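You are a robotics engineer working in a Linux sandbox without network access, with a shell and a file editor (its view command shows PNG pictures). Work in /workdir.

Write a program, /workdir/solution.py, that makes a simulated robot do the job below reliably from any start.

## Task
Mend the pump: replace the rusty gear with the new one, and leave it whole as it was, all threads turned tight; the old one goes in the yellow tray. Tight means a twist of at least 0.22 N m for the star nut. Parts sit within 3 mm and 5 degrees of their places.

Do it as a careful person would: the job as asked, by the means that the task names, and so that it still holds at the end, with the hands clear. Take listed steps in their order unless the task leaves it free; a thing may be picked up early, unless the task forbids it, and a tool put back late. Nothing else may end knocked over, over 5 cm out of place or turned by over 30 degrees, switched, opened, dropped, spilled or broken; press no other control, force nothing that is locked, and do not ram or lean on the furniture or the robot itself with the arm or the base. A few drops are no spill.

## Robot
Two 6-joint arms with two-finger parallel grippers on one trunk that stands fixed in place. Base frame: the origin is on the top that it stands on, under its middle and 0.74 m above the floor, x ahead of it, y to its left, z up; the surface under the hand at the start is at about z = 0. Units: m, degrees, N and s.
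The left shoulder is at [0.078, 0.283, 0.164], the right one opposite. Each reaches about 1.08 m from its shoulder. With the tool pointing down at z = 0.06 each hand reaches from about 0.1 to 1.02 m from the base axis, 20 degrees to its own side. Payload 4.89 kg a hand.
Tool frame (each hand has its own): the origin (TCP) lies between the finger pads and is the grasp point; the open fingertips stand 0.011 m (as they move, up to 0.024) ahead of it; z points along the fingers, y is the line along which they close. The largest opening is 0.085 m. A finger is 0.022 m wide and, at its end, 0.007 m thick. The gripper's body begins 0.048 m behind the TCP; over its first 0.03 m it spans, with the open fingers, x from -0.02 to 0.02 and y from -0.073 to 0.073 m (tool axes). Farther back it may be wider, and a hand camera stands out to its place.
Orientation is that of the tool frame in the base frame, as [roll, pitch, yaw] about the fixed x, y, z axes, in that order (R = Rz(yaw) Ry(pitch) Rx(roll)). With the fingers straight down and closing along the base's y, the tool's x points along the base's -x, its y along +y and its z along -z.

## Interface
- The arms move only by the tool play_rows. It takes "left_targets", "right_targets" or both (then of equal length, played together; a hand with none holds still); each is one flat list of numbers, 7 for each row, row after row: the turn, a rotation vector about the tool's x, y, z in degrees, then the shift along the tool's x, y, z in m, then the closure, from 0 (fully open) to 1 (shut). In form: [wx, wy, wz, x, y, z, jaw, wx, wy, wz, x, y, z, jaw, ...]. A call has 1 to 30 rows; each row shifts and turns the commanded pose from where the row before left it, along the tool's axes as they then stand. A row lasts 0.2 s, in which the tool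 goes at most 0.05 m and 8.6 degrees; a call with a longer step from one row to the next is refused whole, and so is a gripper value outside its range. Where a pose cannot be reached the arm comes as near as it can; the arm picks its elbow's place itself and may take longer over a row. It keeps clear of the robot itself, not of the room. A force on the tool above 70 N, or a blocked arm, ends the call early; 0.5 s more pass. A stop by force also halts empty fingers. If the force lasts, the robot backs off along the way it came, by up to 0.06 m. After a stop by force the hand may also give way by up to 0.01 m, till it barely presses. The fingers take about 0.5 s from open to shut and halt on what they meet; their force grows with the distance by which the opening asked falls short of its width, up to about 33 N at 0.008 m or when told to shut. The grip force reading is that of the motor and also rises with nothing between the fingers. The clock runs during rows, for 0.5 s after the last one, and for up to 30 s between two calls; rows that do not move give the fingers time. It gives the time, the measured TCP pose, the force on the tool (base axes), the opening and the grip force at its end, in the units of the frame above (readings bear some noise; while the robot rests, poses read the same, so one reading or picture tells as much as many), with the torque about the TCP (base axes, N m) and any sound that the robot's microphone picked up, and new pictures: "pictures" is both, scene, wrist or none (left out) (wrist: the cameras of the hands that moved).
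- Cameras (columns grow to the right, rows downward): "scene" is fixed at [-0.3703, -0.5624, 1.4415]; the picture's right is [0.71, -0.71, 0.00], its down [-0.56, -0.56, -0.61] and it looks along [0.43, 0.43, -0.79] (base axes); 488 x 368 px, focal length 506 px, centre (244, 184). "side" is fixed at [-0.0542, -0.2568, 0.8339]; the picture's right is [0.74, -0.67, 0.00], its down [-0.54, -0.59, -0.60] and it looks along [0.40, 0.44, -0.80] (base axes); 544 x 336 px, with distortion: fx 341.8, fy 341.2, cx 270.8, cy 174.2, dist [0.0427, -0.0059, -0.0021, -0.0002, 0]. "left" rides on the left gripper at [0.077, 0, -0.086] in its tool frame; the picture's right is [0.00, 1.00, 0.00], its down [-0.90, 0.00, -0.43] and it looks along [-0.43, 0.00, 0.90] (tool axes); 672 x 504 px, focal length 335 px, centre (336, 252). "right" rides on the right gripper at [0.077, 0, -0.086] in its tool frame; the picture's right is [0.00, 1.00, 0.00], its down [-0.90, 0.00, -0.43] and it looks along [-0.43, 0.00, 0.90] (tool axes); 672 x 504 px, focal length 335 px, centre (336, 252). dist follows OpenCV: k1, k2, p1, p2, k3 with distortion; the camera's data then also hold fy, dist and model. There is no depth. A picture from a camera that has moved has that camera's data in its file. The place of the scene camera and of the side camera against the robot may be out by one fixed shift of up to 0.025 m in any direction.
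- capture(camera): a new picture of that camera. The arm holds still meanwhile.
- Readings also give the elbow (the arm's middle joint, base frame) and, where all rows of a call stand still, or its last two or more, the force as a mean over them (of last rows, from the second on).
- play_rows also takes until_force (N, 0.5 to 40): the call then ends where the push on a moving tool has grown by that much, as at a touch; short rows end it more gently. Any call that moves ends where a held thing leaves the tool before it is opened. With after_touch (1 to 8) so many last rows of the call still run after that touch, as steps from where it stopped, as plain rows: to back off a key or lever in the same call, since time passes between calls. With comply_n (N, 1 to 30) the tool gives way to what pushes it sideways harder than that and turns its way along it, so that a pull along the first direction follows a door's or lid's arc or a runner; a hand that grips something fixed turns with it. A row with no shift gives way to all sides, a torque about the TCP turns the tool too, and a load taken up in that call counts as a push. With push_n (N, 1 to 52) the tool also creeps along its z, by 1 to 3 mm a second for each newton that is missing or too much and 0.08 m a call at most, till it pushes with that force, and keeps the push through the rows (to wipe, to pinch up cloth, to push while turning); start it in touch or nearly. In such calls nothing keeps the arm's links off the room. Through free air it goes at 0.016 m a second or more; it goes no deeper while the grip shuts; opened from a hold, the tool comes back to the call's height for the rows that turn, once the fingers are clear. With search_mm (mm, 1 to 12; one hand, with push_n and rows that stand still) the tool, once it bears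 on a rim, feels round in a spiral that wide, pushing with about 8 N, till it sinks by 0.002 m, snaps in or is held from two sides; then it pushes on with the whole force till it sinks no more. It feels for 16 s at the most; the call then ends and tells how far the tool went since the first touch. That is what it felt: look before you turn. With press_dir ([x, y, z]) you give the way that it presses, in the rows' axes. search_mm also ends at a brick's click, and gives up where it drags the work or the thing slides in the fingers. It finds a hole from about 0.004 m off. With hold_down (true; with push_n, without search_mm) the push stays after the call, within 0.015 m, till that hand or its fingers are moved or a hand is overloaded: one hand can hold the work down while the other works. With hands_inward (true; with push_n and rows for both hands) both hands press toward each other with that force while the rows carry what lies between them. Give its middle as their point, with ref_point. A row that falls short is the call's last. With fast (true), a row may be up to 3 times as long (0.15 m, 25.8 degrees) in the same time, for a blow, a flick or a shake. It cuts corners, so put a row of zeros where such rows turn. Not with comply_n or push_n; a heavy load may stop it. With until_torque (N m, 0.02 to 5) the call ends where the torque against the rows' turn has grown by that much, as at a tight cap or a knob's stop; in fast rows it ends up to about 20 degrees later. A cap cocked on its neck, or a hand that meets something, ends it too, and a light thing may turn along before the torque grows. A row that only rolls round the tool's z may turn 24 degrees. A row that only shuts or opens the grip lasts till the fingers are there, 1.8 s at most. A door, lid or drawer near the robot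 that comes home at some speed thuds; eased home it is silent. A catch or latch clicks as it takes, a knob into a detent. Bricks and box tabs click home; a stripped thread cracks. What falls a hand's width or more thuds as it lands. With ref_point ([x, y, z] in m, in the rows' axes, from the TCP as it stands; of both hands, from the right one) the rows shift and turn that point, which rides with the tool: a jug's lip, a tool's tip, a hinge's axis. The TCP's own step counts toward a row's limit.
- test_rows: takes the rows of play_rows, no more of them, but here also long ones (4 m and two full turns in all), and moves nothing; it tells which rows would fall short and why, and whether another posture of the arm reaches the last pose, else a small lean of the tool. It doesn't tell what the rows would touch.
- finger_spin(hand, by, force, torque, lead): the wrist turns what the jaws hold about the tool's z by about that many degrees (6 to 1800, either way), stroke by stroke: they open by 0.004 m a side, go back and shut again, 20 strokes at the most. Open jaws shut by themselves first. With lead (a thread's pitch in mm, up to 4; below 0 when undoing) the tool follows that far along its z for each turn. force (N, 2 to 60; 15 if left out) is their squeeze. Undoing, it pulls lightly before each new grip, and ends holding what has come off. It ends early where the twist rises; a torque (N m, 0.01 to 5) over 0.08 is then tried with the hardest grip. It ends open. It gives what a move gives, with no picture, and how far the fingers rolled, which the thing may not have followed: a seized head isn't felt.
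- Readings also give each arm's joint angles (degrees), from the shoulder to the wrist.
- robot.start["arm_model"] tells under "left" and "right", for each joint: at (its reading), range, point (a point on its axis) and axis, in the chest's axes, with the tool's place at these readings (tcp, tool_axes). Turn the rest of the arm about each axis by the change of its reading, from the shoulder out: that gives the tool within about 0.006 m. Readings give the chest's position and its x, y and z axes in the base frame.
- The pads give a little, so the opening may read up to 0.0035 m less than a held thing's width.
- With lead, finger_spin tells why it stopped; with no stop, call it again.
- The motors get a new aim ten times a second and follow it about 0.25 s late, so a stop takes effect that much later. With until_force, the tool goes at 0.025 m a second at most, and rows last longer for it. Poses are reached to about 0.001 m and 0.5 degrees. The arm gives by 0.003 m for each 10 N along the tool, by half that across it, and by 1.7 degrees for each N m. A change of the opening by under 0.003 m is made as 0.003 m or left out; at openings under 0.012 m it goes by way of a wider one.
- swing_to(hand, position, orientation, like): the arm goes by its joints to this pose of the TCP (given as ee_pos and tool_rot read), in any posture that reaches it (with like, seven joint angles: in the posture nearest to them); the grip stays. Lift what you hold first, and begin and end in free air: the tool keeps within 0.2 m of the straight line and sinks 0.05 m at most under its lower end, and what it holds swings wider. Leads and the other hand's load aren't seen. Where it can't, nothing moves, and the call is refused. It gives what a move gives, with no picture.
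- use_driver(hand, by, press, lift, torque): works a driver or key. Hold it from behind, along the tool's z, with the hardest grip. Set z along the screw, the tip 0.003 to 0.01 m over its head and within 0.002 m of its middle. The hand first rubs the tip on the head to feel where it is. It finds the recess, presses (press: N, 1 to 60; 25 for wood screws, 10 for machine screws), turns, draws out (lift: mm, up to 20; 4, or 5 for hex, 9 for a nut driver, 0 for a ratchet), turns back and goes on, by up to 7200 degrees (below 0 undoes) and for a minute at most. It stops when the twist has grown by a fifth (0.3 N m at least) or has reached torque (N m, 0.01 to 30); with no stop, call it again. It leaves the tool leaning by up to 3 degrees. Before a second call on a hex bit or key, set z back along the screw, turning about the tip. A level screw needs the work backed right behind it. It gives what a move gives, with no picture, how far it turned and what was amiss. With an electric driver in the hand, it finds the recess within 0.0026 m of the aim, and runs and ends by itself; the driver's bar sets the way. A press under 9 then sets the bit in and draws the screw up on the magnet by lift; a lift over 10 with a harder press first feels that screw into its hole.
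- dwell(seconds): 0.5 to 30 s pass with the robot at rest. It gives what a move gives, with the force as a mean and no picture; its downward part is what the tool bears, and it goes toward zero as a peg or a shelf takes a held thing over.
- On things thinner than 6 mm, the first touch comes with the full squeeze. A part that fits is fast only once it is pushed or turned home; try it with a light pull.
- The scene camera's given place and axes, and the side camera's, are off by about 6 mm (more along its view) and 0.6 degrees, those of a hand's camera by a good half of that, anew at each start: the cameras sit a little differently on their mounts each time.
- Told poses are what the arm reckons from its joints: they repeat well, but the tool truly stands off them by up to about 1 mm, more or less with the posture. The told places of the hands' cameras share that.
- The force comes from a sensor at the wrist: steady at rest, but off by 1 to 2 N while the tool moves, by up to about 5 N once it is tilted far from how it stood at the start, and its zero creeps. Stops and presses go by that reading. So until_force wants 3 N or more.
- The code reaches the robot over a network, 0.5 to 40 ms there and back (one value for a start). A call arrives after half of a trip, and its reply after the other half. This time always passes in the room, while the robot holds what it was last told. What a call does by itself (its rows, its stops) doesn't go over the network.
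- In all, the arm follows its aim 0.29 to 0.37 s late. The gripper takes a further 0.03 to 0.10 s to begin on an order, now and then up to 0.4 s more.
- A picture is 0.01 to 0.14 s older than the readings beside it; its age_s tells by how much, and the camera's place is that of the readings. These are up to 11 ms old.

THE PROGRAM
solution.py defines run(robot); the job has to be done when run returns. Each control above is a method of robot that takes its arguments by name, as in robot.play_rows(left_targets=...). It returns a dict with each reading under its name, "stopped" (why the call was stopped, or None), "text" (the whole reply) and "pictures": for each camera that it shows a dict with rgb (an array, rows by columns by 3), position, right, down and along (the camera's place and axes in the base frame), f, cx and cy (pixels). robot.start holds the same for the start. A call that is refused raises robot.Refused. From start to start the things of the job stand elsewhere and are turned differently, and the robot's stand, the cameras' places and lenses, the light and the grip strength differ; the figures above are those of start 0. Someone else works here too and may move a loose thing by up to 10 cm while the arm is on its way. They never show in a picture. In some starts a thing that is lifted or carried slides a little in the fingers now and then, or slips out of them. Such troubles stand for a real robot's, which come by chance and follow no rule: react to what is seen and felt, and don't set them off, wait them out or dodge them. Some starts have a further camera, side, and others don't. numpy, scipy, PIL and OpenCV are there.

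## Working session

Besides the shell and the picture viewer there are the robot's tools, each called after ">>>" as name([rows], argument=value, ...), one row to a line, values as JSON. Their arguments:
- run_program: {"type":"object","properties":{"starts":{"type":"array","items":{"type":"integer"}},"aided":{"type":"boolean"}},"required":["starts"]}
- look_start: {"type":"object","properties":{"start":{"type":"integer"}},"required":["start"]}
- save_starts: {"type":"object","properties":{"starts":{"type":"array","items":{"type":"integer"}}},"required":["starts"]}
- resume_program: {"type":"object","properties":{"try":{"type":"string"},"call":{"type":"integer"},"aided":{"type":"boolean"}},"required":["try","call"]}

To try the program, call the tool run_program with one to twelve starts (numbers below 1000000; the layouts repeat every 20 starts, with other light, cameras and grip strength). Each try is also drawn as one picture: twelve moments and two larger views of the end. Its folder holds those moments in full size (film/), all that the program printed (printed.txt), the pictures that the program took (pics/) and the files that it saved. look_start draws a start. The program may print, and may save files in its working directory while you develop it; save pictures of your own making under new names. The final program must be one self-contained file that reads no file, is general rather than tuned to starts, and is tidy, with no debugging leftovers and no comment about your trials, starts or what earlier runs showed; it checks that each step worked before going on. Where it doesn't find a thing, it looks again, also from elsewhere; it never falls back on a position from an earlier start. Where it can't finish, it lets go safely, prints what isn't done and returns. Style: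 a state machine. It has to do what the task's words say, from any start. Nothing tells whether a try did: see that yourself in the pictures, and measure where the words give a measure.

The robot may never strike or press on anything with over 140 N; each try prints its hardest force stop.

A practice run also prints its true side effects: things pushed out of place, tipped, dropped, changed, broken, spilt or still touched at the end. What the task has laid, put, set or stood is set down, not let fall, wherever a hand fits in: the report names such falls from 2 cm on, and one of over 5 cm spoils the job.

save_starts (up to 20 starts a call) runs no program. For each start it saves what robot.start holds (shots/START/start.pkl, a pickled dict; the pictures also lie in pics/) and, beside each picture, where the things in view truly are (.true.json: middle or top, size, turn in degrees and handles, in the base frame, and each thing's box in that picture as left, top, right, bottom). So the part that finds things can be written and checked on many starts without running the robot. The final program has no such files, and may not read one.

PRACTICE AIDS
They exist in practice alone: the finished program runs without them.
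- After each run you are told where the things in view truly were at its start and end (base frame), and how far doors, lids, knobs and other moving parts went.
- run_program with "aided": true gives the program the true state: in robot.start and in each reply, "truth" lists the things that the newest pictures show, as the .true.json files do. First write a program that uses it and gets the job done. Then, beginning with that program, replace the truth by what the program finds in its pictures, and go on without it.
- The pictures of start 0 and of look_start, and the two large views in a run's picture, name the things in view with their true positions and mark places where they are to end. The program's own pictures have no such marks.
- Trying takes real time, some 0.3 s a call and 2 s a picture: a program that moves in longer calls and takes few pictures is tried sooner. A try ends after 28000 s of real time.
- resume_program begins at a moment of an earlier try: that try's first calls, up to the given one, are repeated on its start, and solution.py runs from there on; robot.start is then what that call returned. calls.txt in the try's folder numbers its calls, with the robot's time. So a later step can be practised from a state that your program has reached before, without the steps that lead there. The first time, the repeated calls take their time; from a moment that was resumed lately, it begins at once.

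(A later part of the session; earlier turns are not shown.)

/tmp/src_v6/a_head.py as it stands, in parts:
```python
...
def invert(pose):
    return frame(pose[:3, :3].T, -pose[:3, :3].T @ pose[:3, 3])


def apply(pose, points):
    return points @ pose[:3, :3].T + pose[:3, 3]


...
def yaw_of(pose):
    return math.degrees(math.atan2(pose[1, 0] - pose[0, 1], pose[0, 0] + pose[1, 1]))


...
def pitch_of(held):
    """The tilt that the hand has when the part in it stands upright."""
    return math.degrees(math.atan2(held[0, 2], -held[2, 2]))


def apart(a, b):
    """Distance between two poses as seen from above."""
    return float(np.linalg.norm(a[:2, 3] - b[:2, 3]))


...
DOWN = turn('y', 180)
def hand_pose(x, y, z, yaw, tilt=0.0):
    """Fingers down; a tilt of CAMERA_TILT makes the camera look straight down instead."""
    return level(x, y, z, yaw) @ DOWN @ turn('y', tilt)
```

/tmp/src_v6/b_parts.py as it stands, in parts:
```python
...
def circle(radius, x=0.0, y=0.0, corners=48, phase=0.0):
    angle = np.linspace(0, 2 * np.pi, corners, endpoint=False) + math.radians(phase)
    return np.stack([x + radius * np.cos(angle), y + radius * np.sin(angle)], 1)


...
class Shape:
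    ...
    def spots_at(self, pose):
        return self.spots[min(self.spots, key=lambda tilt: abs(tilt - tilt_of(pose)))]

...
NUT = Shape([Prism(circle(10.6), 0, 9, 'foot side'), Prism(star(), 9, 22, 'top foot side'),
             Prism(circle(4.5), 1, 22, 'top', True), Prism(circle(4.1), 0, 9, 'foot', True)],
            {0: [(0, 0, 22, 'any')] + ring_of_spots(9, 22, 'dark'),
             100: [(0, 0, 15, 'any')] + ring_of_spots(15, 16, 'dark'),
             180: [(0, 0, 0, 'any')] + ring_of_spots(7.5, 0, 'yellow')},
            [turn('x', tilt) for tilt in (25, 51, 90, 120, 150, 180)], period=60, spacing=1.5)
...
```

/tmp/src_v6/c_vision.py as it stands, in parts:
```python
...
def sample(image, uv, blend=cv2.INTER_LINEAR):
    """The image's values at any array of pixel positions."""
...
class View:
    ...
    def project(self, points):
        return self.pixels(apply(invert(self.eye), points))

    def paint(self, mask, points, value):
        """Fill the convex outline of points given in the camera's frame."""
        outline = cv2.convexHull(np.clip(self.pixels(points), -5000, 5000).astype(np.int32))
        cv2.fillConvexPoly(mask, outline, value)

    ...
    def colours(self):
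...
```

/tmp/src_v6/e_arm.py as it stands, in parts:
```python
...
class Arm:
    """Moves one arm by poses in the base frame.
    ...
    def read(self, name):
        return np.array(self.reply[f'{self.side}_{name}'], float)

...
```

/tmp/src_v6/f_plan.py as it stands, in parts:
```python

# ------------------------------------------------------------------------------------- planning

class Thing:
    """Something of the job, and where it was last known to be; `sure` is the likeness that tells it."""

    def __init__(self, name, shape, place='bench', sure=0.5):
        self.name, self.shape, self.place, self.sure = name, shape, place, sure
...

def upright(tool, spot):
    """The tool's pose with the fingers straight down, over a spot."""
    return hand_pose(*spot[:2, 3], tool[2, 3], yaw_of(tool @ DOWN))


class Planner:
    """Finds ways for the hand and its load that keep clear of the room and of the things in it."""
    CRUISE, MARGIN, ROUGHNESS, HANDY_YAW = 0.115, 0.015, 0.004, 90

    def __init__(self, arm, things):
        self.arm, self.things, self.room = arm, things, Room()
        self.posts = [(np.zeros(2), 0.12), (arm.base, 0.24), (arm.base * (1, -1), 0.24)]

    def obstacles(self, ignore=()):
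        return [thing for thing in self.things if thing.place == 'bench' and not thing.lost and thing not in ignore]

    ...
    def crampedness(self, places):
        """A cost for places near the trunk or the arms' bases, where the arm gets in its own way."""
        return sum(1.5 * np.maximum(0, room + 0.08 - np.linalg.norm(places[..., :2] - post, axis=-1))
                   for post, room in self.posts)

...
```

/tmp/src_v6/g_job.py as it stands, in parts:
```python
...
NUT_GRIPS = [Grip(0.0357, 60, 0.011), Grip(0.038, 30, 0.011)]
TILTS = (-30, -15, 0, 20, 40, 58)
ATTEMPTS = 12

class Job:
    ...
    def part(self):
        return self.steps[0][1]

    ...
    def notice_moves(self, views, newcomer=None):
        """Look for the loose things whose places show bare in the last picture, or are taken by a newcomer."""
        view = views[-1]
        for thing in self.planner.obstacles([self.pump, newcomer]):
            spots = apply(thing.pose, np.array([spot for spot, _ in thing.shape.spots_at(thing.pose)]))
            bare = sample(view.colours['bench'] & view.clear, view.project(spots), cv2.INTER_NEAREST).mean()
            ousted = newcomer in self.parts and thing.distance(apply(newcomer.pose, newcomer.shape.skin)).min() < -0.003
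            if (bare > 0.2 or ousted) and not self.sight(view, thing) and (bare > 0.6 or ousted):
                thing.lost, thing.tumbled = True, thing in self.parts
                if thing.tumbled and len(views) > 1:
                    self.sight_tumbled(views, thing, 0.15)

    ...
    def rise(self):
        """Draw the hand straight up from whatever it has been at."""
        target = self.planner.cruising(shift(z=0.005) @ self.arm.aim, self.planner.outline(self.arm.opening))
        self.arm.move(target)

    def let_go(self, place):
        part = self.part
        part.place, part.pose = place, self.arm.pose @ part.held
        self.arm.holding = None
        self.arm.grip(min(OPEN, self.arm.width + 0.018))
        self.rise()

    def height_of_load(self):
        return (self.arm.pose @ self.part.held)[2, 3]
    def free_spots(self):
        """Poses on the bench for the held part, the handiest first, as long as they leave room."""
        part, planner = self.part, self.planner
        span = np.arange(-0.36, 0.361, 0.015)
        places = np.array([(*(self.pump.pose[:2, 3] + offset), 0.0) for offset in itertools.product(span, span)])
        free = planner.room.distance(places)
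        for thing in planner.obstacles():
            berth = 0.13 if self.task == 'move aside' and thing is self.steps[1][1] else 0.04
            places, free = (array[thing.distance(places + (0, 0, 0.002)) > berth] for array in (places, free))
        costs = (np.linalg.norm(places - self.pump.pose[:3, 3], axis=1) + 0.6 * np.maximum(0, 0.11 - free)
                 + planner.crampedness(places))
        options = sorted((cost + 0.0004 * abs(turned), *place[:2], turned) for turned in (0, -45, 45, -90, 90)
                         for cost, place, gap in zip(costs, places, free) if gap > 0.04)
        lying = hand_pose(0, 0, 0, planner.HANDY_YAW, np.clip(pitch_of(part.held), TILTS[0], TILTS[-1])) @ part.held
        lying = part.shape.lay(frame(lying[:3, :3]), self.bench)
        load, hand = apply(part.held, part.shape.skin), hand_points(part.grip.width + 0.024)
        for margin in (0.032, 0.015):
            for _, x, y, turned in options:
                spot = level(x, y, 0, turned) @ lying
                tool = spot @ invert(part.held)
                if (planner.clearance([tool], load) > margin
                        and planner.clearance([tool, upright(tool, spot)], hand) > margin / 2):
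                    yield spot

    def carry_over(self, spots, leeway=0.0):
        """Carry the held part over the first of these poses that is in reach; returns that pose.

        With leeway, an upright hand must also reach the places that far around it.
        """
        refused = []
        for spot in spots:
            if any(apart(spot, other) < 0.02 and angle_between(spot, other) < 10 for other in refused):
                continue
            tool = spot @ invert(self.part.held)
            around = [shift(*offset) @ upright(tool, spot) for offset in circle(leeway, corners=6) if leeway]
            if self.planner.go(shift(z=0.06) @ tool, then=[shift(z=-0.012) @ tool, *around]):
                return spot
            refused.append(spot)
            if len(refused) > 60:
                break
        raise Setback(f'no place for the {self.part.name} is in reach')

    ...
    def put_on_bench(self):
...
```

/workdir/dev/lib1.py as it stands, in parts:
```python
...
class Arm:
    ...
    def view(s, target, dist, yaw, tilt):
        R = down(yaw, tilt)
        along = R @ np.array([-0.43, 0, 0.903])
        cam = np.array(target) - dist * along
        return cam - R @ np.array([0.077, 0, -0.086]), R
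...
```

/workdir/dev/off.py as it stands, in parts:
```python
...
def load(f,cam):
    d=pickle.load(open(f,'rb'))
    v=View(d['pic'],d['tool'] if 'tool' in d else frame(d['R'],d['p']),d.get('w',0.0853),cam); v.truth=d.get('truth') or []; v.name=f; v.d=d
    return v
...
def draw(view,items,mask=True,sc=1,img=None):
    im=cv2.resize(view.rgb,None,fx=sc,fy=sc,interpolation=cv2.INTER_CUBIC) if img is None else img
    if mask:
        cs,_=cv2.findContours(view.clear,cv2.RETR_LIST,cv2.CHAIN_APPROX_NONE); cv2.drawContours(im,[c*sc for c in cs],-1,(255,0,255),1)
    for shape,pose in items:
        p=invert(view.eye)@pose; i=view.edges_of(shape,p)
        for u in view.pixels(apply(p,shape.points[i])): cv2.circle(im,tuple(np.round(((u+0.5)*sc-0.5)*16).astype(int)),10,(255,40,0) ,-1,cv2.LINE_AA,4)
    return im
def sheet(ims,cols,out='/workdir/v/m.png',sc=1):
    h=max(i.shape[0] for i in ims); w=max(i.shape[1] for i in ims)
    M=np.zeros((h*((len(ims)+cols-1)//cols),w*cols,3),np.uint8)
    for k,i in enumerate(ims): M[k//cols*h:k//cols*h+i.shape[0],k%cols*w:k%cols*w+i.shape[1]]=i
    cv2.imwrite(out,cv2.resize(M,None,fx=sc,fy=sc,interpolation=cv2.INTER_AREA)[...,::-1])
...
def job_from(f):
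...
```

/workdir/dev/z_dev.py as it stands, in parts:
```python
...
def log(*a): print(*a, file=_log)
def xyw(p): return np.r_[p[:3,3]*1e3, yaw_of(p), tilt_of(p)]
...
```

View /workdir/v/m.png

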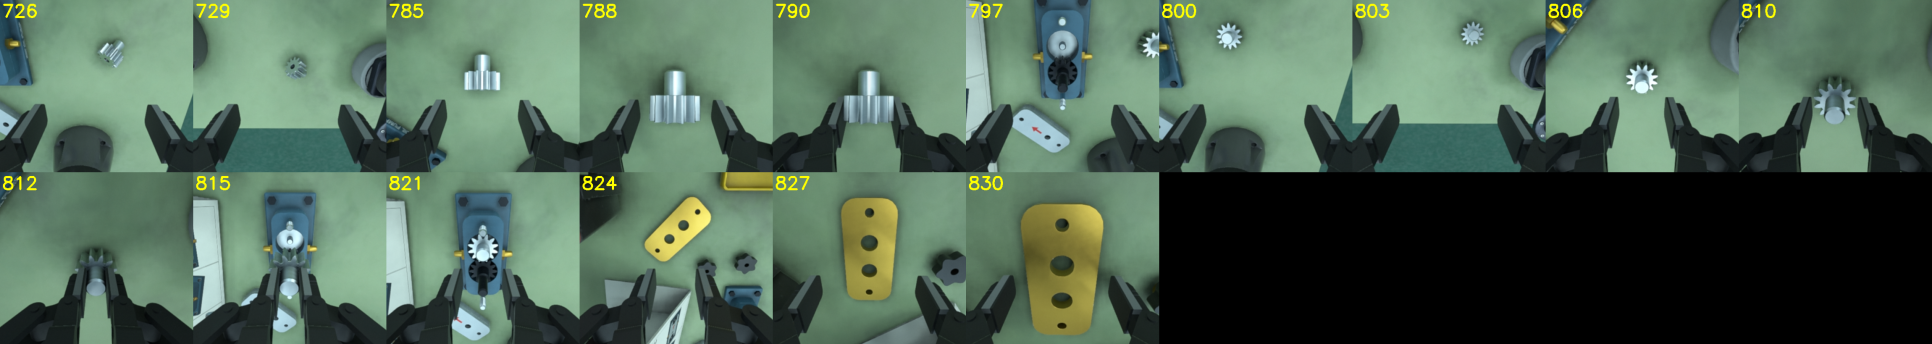

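```bash
cd /workdir; python3 - <<'E'
p='src/f_plan.py'; s=open(p).read()
old=s[s.index("def upright(tool, spot):"):s.index("class Planner:")]
s=s.replace(old,'''def next_grip(tool, spot):
    """Where the hand grips a part again that it sets down: upright, or from the side to which it may topple."""
    pitch = pitch_of(invert(tool) @ spot)
    lean = np.clip(pitch - np.clip(pitch, TILTS[0], TILTS[-1]), TILTS[0], -TILTS[0])
    return hand_pose(*spot[:2, 3], tool[2, 3], yaw_of(tool @ DOWN), -lean)


''')
s=s.replace('''# ------------------------------------------------------------------------------------- planning

''','''# ------------------------------------------------------------------------------------- planning

TILTS = (-30, -15, 0, 20, 40, 58)


''')
open(p,'w').write(s)
p='src/g_job.py'; s=open(p).read()
s=s.replace("TILTS = (-30, -15, 0, 20, 40, 58)\n","").replace("ATTEMPTS = 12","ATTEMPTS = 20")
s=s.replace("upright(tool, spot)","next_grip(tool, spot)")
s=s.replace("With leeway, an upright hand must also reach the places that far around it.","With leeway, the hand must also be able to take the part up again that far around it.")
s=s.replace("apart(spot, other) < 0.02 and angle_between","apart(spot, other) < 0.025 and angle_between").replace("len(refused) > 60","len(refused) > 200")
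s=s.replace("""                 + planner.crampedness(places))
""","""                 + planner.crampedness(places)
                 + sum(0.1 * (np.linalg.norm(places - end[:3, 3], axis=1) < 0.06) for end in self.dead_ends))
""")
s=s.replace("""            self.rise()
            self.put_on_bench()
""","""            self.dead_ends.append(self.part.pose)
            self.rise()
            self.put_on_bench()
""")
open(p,'w').write(s)
E
diff -r /tmp/src_v6 src
cat > dev/x_par.py <<'E'
SEED=3; DROPS=6; DROPTILT=[55, -30, 55]; SPEEDS=[0, 0.015]; SWING=90
def WHERE(job, rng, k):
    return rng.uniform(0.02, 0.09), rng.uniform(0.12, 0.21), 0.07
E
python3 dev/mkresume.py runs/037_start102/st262_fit.pk && ./build.sh dev dev/x_resume.py dev/x_par.py dev/x_drop.py; cat dev/brief.sh
```

```text
diff -r /tmp/src_v6/f_plan.py src/f_plan.py
3a4,6
> TILTS = (-30, -15, 0, 20, 40, 58)
> 
> 
64,66c67,71
< def upright(tool, spot):
<     """The tool's pose with the fingers straight down, over a spot."""
<     return hand_pose(*spot[:2, 3], tool[2, 3], yaw_of(tool @ DOWN))
---
> def next_grip(tool, spot):
>     """Where the hand grips a part again that it sets down: upright, or from the side to which it may topple."""
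>     pitch = pitch_of(invert(tool) @ spot)
>     lean = np.clip(pitch - np.clip(pitch, TILTS[0], TILTS[-1]), TILTS[0], -TILTS[0])
>     return hand_pose(*spot[:2, 3], tool[2, 3], yaw_of(tool @ DOWN), -lean)
diff -r /tmp/src_v6/g_job.py src/g_job.py
16,17c16
< TILTS = (-30, -15, 0, 20, 40, 58)
< ATTEMPTS = 12
---
> ATTEMPTS = 20
214c213,214
<                  + planner.crampedness(places))
---
>                  + planner.crampedness(places)
>                  + sum(0.1 * (np.linalg.norm(places - end[:3, 3], axis=1) < 0.06) for end in self.dead_ends))
225c225
<                         and planner.clearance([tool, upright(tool, spot)], hand) > margin / 2):
---
>                         and planner.clearance([tool, next_grip(tool, spot)], hand) > margin / 2):
231c231
<         With leeway, an upright hand must also reach the places that far around it.
---
>         With leeway, the hand must also be able to take the part up again that far around it.
235c235
<             if any(apart(spot, other) < 0.02 and angle_between(spot, other) < 10 for other in refused):
---
>             if any(apart(spot, other) < 0.025 and angle_between(spot, other) < 10 for other in refused):
238c238
<             around = [shift(*offset) @ upright(tool, spot) for offset in circle(leeway, corners=6) if leeway]
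---
>             around = [shift(*offset) @ next_grip(tool, spot) for offset in circle(leeway, corners=6) if leeway]
242c242
<             if len(refused) > 60:
---
>             if len(refused) > 200:
678a679
>             self.dead_ends.append(self.part.pose)
262 fit
1896 solution.py
#!/bin/bash
grep -E '^(DONE|DROP|!!|== (dislodge|lift|give|make_way)|GAVE|END|Trace|    sight_tumbled .* (True|False) (True|False) .* true)|shows_at .* False' $1/log.txt | sed "s/ \[[^]]*\] mid//; s/  clock.*//" | cut -c1-170
```

>>> resume_program(try="037_start102", call=262, aided=true)

```text
start 102: the program ran to its end; ended at 889 s after 347 calls; force stops 0; side effects: none; picture: runs/045_start102/film.png
truly, at the start (base frame, m): drive gear middle [0.195, 0.168, 0.063], turned -90.0 degrees; new gear middle [0.05, 0.134, 0.02], turned 25.0 degrees; bearing plate middle [0.195, 0.15, 0.055], turned -90.0 degrees; pump cover middle [0.195, 0.15, 0.069], turned -90.0 degrees; star nut middle [0.195, 0.201, 0.089], turned -90.0 degrees; star nut middle [0.195, 0.099, 0.089], turned -90.0 degrees; yellow tray top [0.215, -0.21, 0.004], turned -90.0 degrees; leaflet middle [0.436, 0.271, 0.133], turned -98.0 degrees; repair tool box lid middle [0.539, -0.28, 0.167], turned to -0.0 degrees (shut 0.0, open 105.0)
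truly, at the end (base frame, m): drive gear middle [0.195, 0.168, 0.063], turned -90.0 degrees; new gear middle [0.195, -0.075, 0.02], turned -45.0 degrees; bearing plate middle [0.24, 0.315, 0.005], turned -180.0 degrees; pump cover middle [-0.016, 0.211, 0.009], turned -134.0 degrees; star nut middle [0.286, 0.015, 0.011], turned -30.0 degrees; star nut middle [0.211, 0.0, 0.011], turned 150.0 degrees; rusty gear middle [0.215, -0.21, 0.024], turned -75.0 degrees; yellow tray top [0.215, -0.21, 0.004], turned -90.0 degrees; worn parts tray middle [0.215, -0.21, 0.013], turned -90.0 degrees; repair tool box lid middle [0.539, -0.28, 0.167], turned to -0.0 degrees (shut 0.0, open 105.0); repair tool box middle [0.54, -0.28, 0.062], turned -90.0 degrees; leaflet middle [0.436, 0.271, 0.133], turned -98.0 degrees
truly, parts that move: repair tool box lid turns from 0 (shut) to 105 (open) degrees: -0 at the start, -0 to -0 on the way, -0 at the end
drop: the new gear slipped out of the fingers
drop: the new gear slipped out of the fingers
drop: the new gear slipped out of the fingers
drop: the new gear slipped out of the fingers
drop: the new gear slipped out of the fingers
drop: the new gear slipped out of the fingers
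```

```bash
cd /workdir; ls runs | tail -3; dev/brief.sh runs/045_start102; grep -c "out of reach" runs/045_start102/log.txt
```

```text
044_start150
044_start151
045_start102
DONE after setbacks 0 held [  -0.3    0.   -48.  -119.7    0. ]
DROP 1 0.07 0.0
    sight_tumbled new gear True False [-23.3 129.2  19.4] true [-0.024, 0.13, 0.02] -83.0 0
== lift ('fit', 'new gear')
== lift ('fit', 'new gear')
DONE after setbacks 1.5 held [  0.4   0.1 -47.6 179.9   0.1]
DROP 2 0.07 0.0
    sight_tumbled new gear True False [-101.5  100.    19.3] true [-0.102, 0.1, 0.02] -145.0 0
== lift ('fit', 'new gear')
    shows_at front star nut False [210.6  -0.2  -0.7  90.5   0. ] 0.06 true [0.211, 0.0, 0.011] 150.0 0
== lift ('fit', 'new gear')
DONE after setbacks 1.5 held [ -0.4   0.2 -47.5  30.2   0.1]
DROP 3 0.07 0.0
    sight_tumbled new gear True False [ 30.3 187.7  19.2] true [0.03, 0.188, 0.02] -179.0 0
== lift ('fit', 'new gear')
DONE after setbacks 1 held [ -0.   -0.  -46.3  29.9   0.2]
DROP 4 0.07 0.0
    sight_tumbled new gear True False [ 38.8 145.7  19.3] true [0.039, 0.146, 0.02] 45.0 0
== lift ('fit', 'new gear')
DONE after setbacks 1 held [ -0.4   0.1 -47.4 -90.    0.2]
DROP 5 0.07 0.015
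    sight_tumbled new gear True False [77.9 20.6 19.3] true [0.078, 0.021, 0.02] 28.0 0
== lift ('fit', 'new gear')
== lift ('fit', 'new gear')
DONE after setbacks 1.5 held [  -0.2    0.1  -47.2 -150.1    0.1]
DROP 6 0.07 0.0
    sight_tumbled new gear True True [56.1 81.4 19.1] true [0.056, 0.081, 0.021] -23.0 90
== lift ('fit', 'new gear')
    sight_tumbled new gear True True [255.8 -30.6  16.8] true [0.256, -0.03, 0.017] -153.0 121
== lift ('fit', 'new gear')
    sight_tumbled new gear True False [299.3 -93.   19.2] true [0.3, -0.093, 0.02] -45.0 0
== lift ('fit', 'new gear')
DONE after setbacks 2.0 held [   0.3    0.1  -47.3 -150.     0.1]
END real 1458 cpu 193 clock 889
123
```

```bash
cd /workdir; grep -B3 "^!!  Slipped" runs/03[4678]_*/log.txt | grep -v "^--" | grep "play\|==\|!!" | sed 's/runs\///; s/\/log.txt//; s/ e \[.*w / w /; s/clock.*//' | cut -c1-150 | tail -64; grep -B6 -A3 "shows_at front star nut False" runs/045_start102/log.txt | cut -c1-150
```

```text
034_start54-    play 3 {'until_force': 25} [ 244.    48.4  136.1 -150.1    0.1] w 35.6  
034_start54-== park ('take off', 'front star nut')  
034_start54-    play 19  [200.7 -32.7 149.1  94.5   0.2] w 16 (right hand): the held thing left the tool; the commanded 
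034_start54:!!  Slipped  [200.7 -32.7 149.1  94.5 179.8]
037_start106-    play 9 {'until_force': 25} [294.   99.4 124.2  90.2   0.2] w 58.0  
037_start106-== park ('take off', 'cover')  
037_start106-    play 10  [354.8 249.8  83.2 134.9   0.3] w 10 (right hand): the held thing left the tool; the commanded 
037_start106:!!  Slipped  [354.8 249.8  83.2 134.9 179.7]
037_start106-== lift ('fit', 'front star nut')  
037_start106-== offer_nut ('fit', 'front star nut')  
037_start106-    play 22  [236.   73.5 149.5 151.1   0.3] w 13 (right hand): the held thing left the tool; the commanded 
037_start106:!!  Slipped  [236.   73.5 149.5 151.1 179.7]
037_start108-    play 15 {'until_force': 25} [294.9 132.4 149.9  90.1   0.1] w 18.0  
037_start108-== discard ('discard', 'rusty gear')  
037_start108-    play 16  [307.6 -88.4 163.6  90.1   0.2] w 9 (right hand): the held thing left the tool; the commanded  
037_start108:!!  Slipped  [307.6 -88.4 163.6  37.  179.8]
038_start116-    play 3  [ 195.1   98.9  124.  -149.9    0.1] w 35.5  
038_start116-== lift ('take off', 'front star nut')  
038_start116-    play 3 {'until_force': 25} [ 195.1   99.2  136.8 -149.9    0.1] w 7.9  
038_start116:!!  Slipped  [195.1  99.2 136.8 -59.9 179.9]
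038_start127-    play 1  [145.2  99.8  82.3  90.1   0.2] w 58.1  
038_start127-== lift ('take off', 'cover')  
038_start127-    play 9 {'until_force': 25} [145.   99.6 108.5  90.1   0.2] w 6 (right hand): the held thing left the tool; the commanded  
038_start127:!!  Slipped  [145.   99.6 108.5  90.1 179.8]
038_start127-    play 1  [144.7  99.8  65.3  90.2   0.1] w 58.1  
038_start127-== lift ('take off', 'bearing plate')  
038_start127-    play 11 {'until_force': 25} [145.   99.8 106.9  90.3   0. ] w 9 (right hand): the held thing left the tool; the commanded  
038_start127:!!  Slipped  [145.   99.8 106.9   0.  180. ]
038_start127-== lift ('fit', 'new gear')  
038_start127-== fit ('fit', 'new gear')  
038_start127-    play 12  [195.9 104.5 160.4  64.1   0.1] w 7 (right hand): the held thing left the tool; the commanded  
038_start127:!!  Slipped  [195.9 104.5 160.4  64.1 179.9]
038_start127-== lift ('fit', 'new gear')  
038_start127-== fit ('fit', 'new gear')  
038_start127-    play 15  [195.1 105.1 162.5  51.8   0.2] w 9 (right hand): the held thing left the tool; the commanded  
038_start127:!!  Slipped  [195.1 105.1 162.5  51.8 179.8]
    shows_at new gear True [-101.2  100.7   -0.6 -159.7    0.1] 0.61 true [-0.102, 0.101, 0.02] -145.0 0
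== lift ('fit', 'new gear')  clock 517 real 775 cpu 43 call 107
== recover ('fit', 'new gear')  clock 517 real 775 cpu 43 call 107
    play 5  [ -95.   107.7  162.6 -129.8   30. ] e [-0.1 -0.3 -0.5] F [ 1.4 -0.3 -0.3] Mz -0.12 w 17.9  
    play 35  [261.5 -67.2 107.6 135.1  29.9] e [-0.6  0.3  0. ] F [-0.3 -1.  -1.9] Mz -0.06 w 17.9  
  look 16 [261.5 -67.2 107.6 135.1  29.9] w 17.9
    shows_at front star nut False [210.6  -0.2  -0.7  90.5   0. ] 0.06 true [0.211, 0.0, 0.011] 150.0 0
    sight front star nut False [210.6  -0.2  -0.7  90.5   0. ] 0.06 true [0.211, 0.0, 0.011] 150.0 0
    in hand 0.76 [-15.3   0.  -46.9 -29.9  30. ] -> [-15.2   0.1 -46.9 -30.2  30. ]
    play 10 {'until_force': 4} [262.3 -67.5  59.4 135.3  30. ] e [ 0.1  0.1 -0.1] F [-1.  -0.9 -1.9] Mz -0.10 w 17.9  
```

```bash
cd /workdir; cat > /tmp/e6.py <<'E'
exec(open('/workdir/dev/off.py').read())
job=job_from(sorted(glob.glob('runs/045_start102/st107_recover.pk'))[0])
v=load('runs/045_start102/v016.pkl',job.camera); t=job.nuts[0]
spots = apply(t.pose, np.array([spot for spot, _ in t.shape.spots_at(t.pose)]))
print(v.project(spots), sample(v.colours['bench'] & v.clear, v.project(spots), cv2.INTER_NEAREST))
im=draw(v,[(NUT,t.pose)])
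for u in v.project(spots): cv2.circle(im,tuple(u.astype(int)),2,(0,0,255),-1)
sheet([im,np.dstack([v.colours['bench']*255]*3)],2)
E
python3 /tmp/e6.py
```

```text
[[324.3  262.71]
 [315.79 267.58]
 [327.99 269.14]
 [336.72 264.35]
 [333.21 257.62]
 [320.38 255.88]
 [311.69 261.05]] [1 0 0 0 1 1 1]
```

View /workdir/v/m.png

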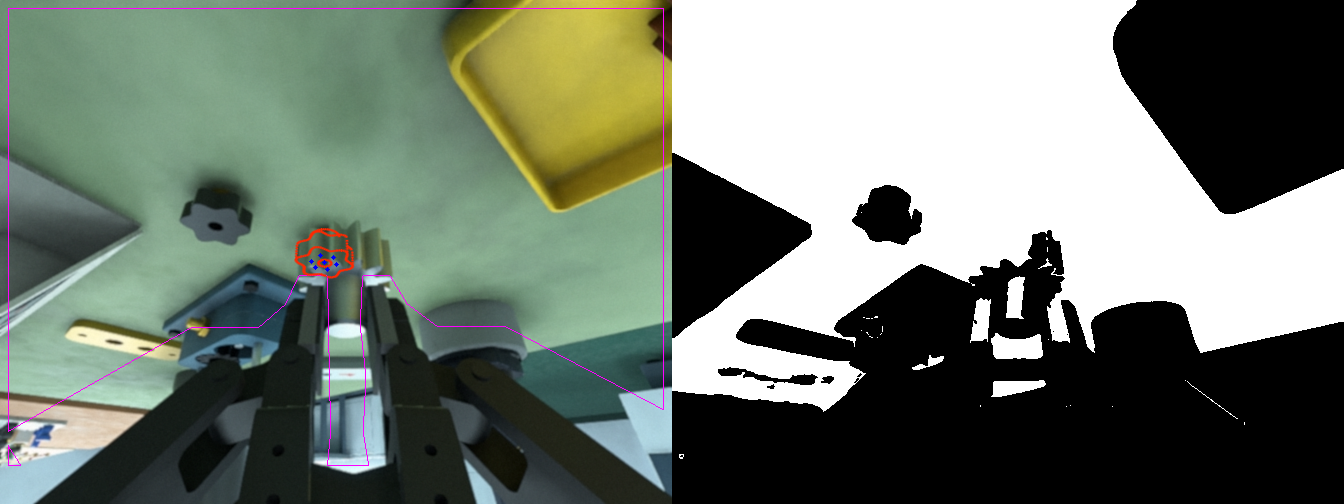

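```bash
cd /workdir; python3 - <<'E'
p='src/g_job.py'; s=open(p).read()
s=s.replace("""        view = views[-1]
        for thing in self.planner.obstacles([self.pump, newcomer]):""","""        view = views[-1]
        bench = view.colours['bench'] & view.clear
        if self.arm.holding:
            view.paint(bench, apply(invert(self.camera.mount) @ self.part.held, self.part.shape.skin), 0)
        for thing in self.planner.obstacles([self.pump, newcomer]):""")
s=s.replace("sample(view.colours['bench'] & view.clear, view.project(spots), cv2.INTER_NEAREST).mean()","sample(bench, view.project(spots), cv2.INTER_NEAREST).mean()")
open(p,'w').write(s)
E
cat > dev/x_slip.py <<'E'

# ======== practice-only stress test: let go of the load at random in carries
_S = dict(n=0)
def RESUME(job):
    _S['job'] = job
    _S['rng'] = np.random.default_rng(int(job.robot.start['pictures']['right']['rgb'].astype(np.int64).sum()))
_play2 = Arm.play
def play(self, rows, free=False, **g):
    rng = _S['rng']
    carry = self.holding and len(rows) >= 7 and (not g and free or g == {'until_force': 25})
    if carry and _S['n'] < 6 and rng.random() < (0.08 if g else 0.28):
        k = int(rng.integers(5, min(len(rows), 17)))
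        rows = [list(r) for r in rows[:k + 1]]
        for r in rows[-2:]: r[6] = max(0.0, 1 - (self.holding + 0.007) / 0.086)
        self.holding = None; _S['n'] += 1
        _play2(self, rows, False, **g)
        log('DROP', _S['n'], _S['job'].part.name, xyw(self.pose @ _S['job'].part.held))
        raise Slipped
    return _play2(self, rows, free, **g)
Arm.play = play
E
./build.sh dev dev/x_slip.py; cp -r src /tmp/src_v7
```

```text
1865 solution.py
```

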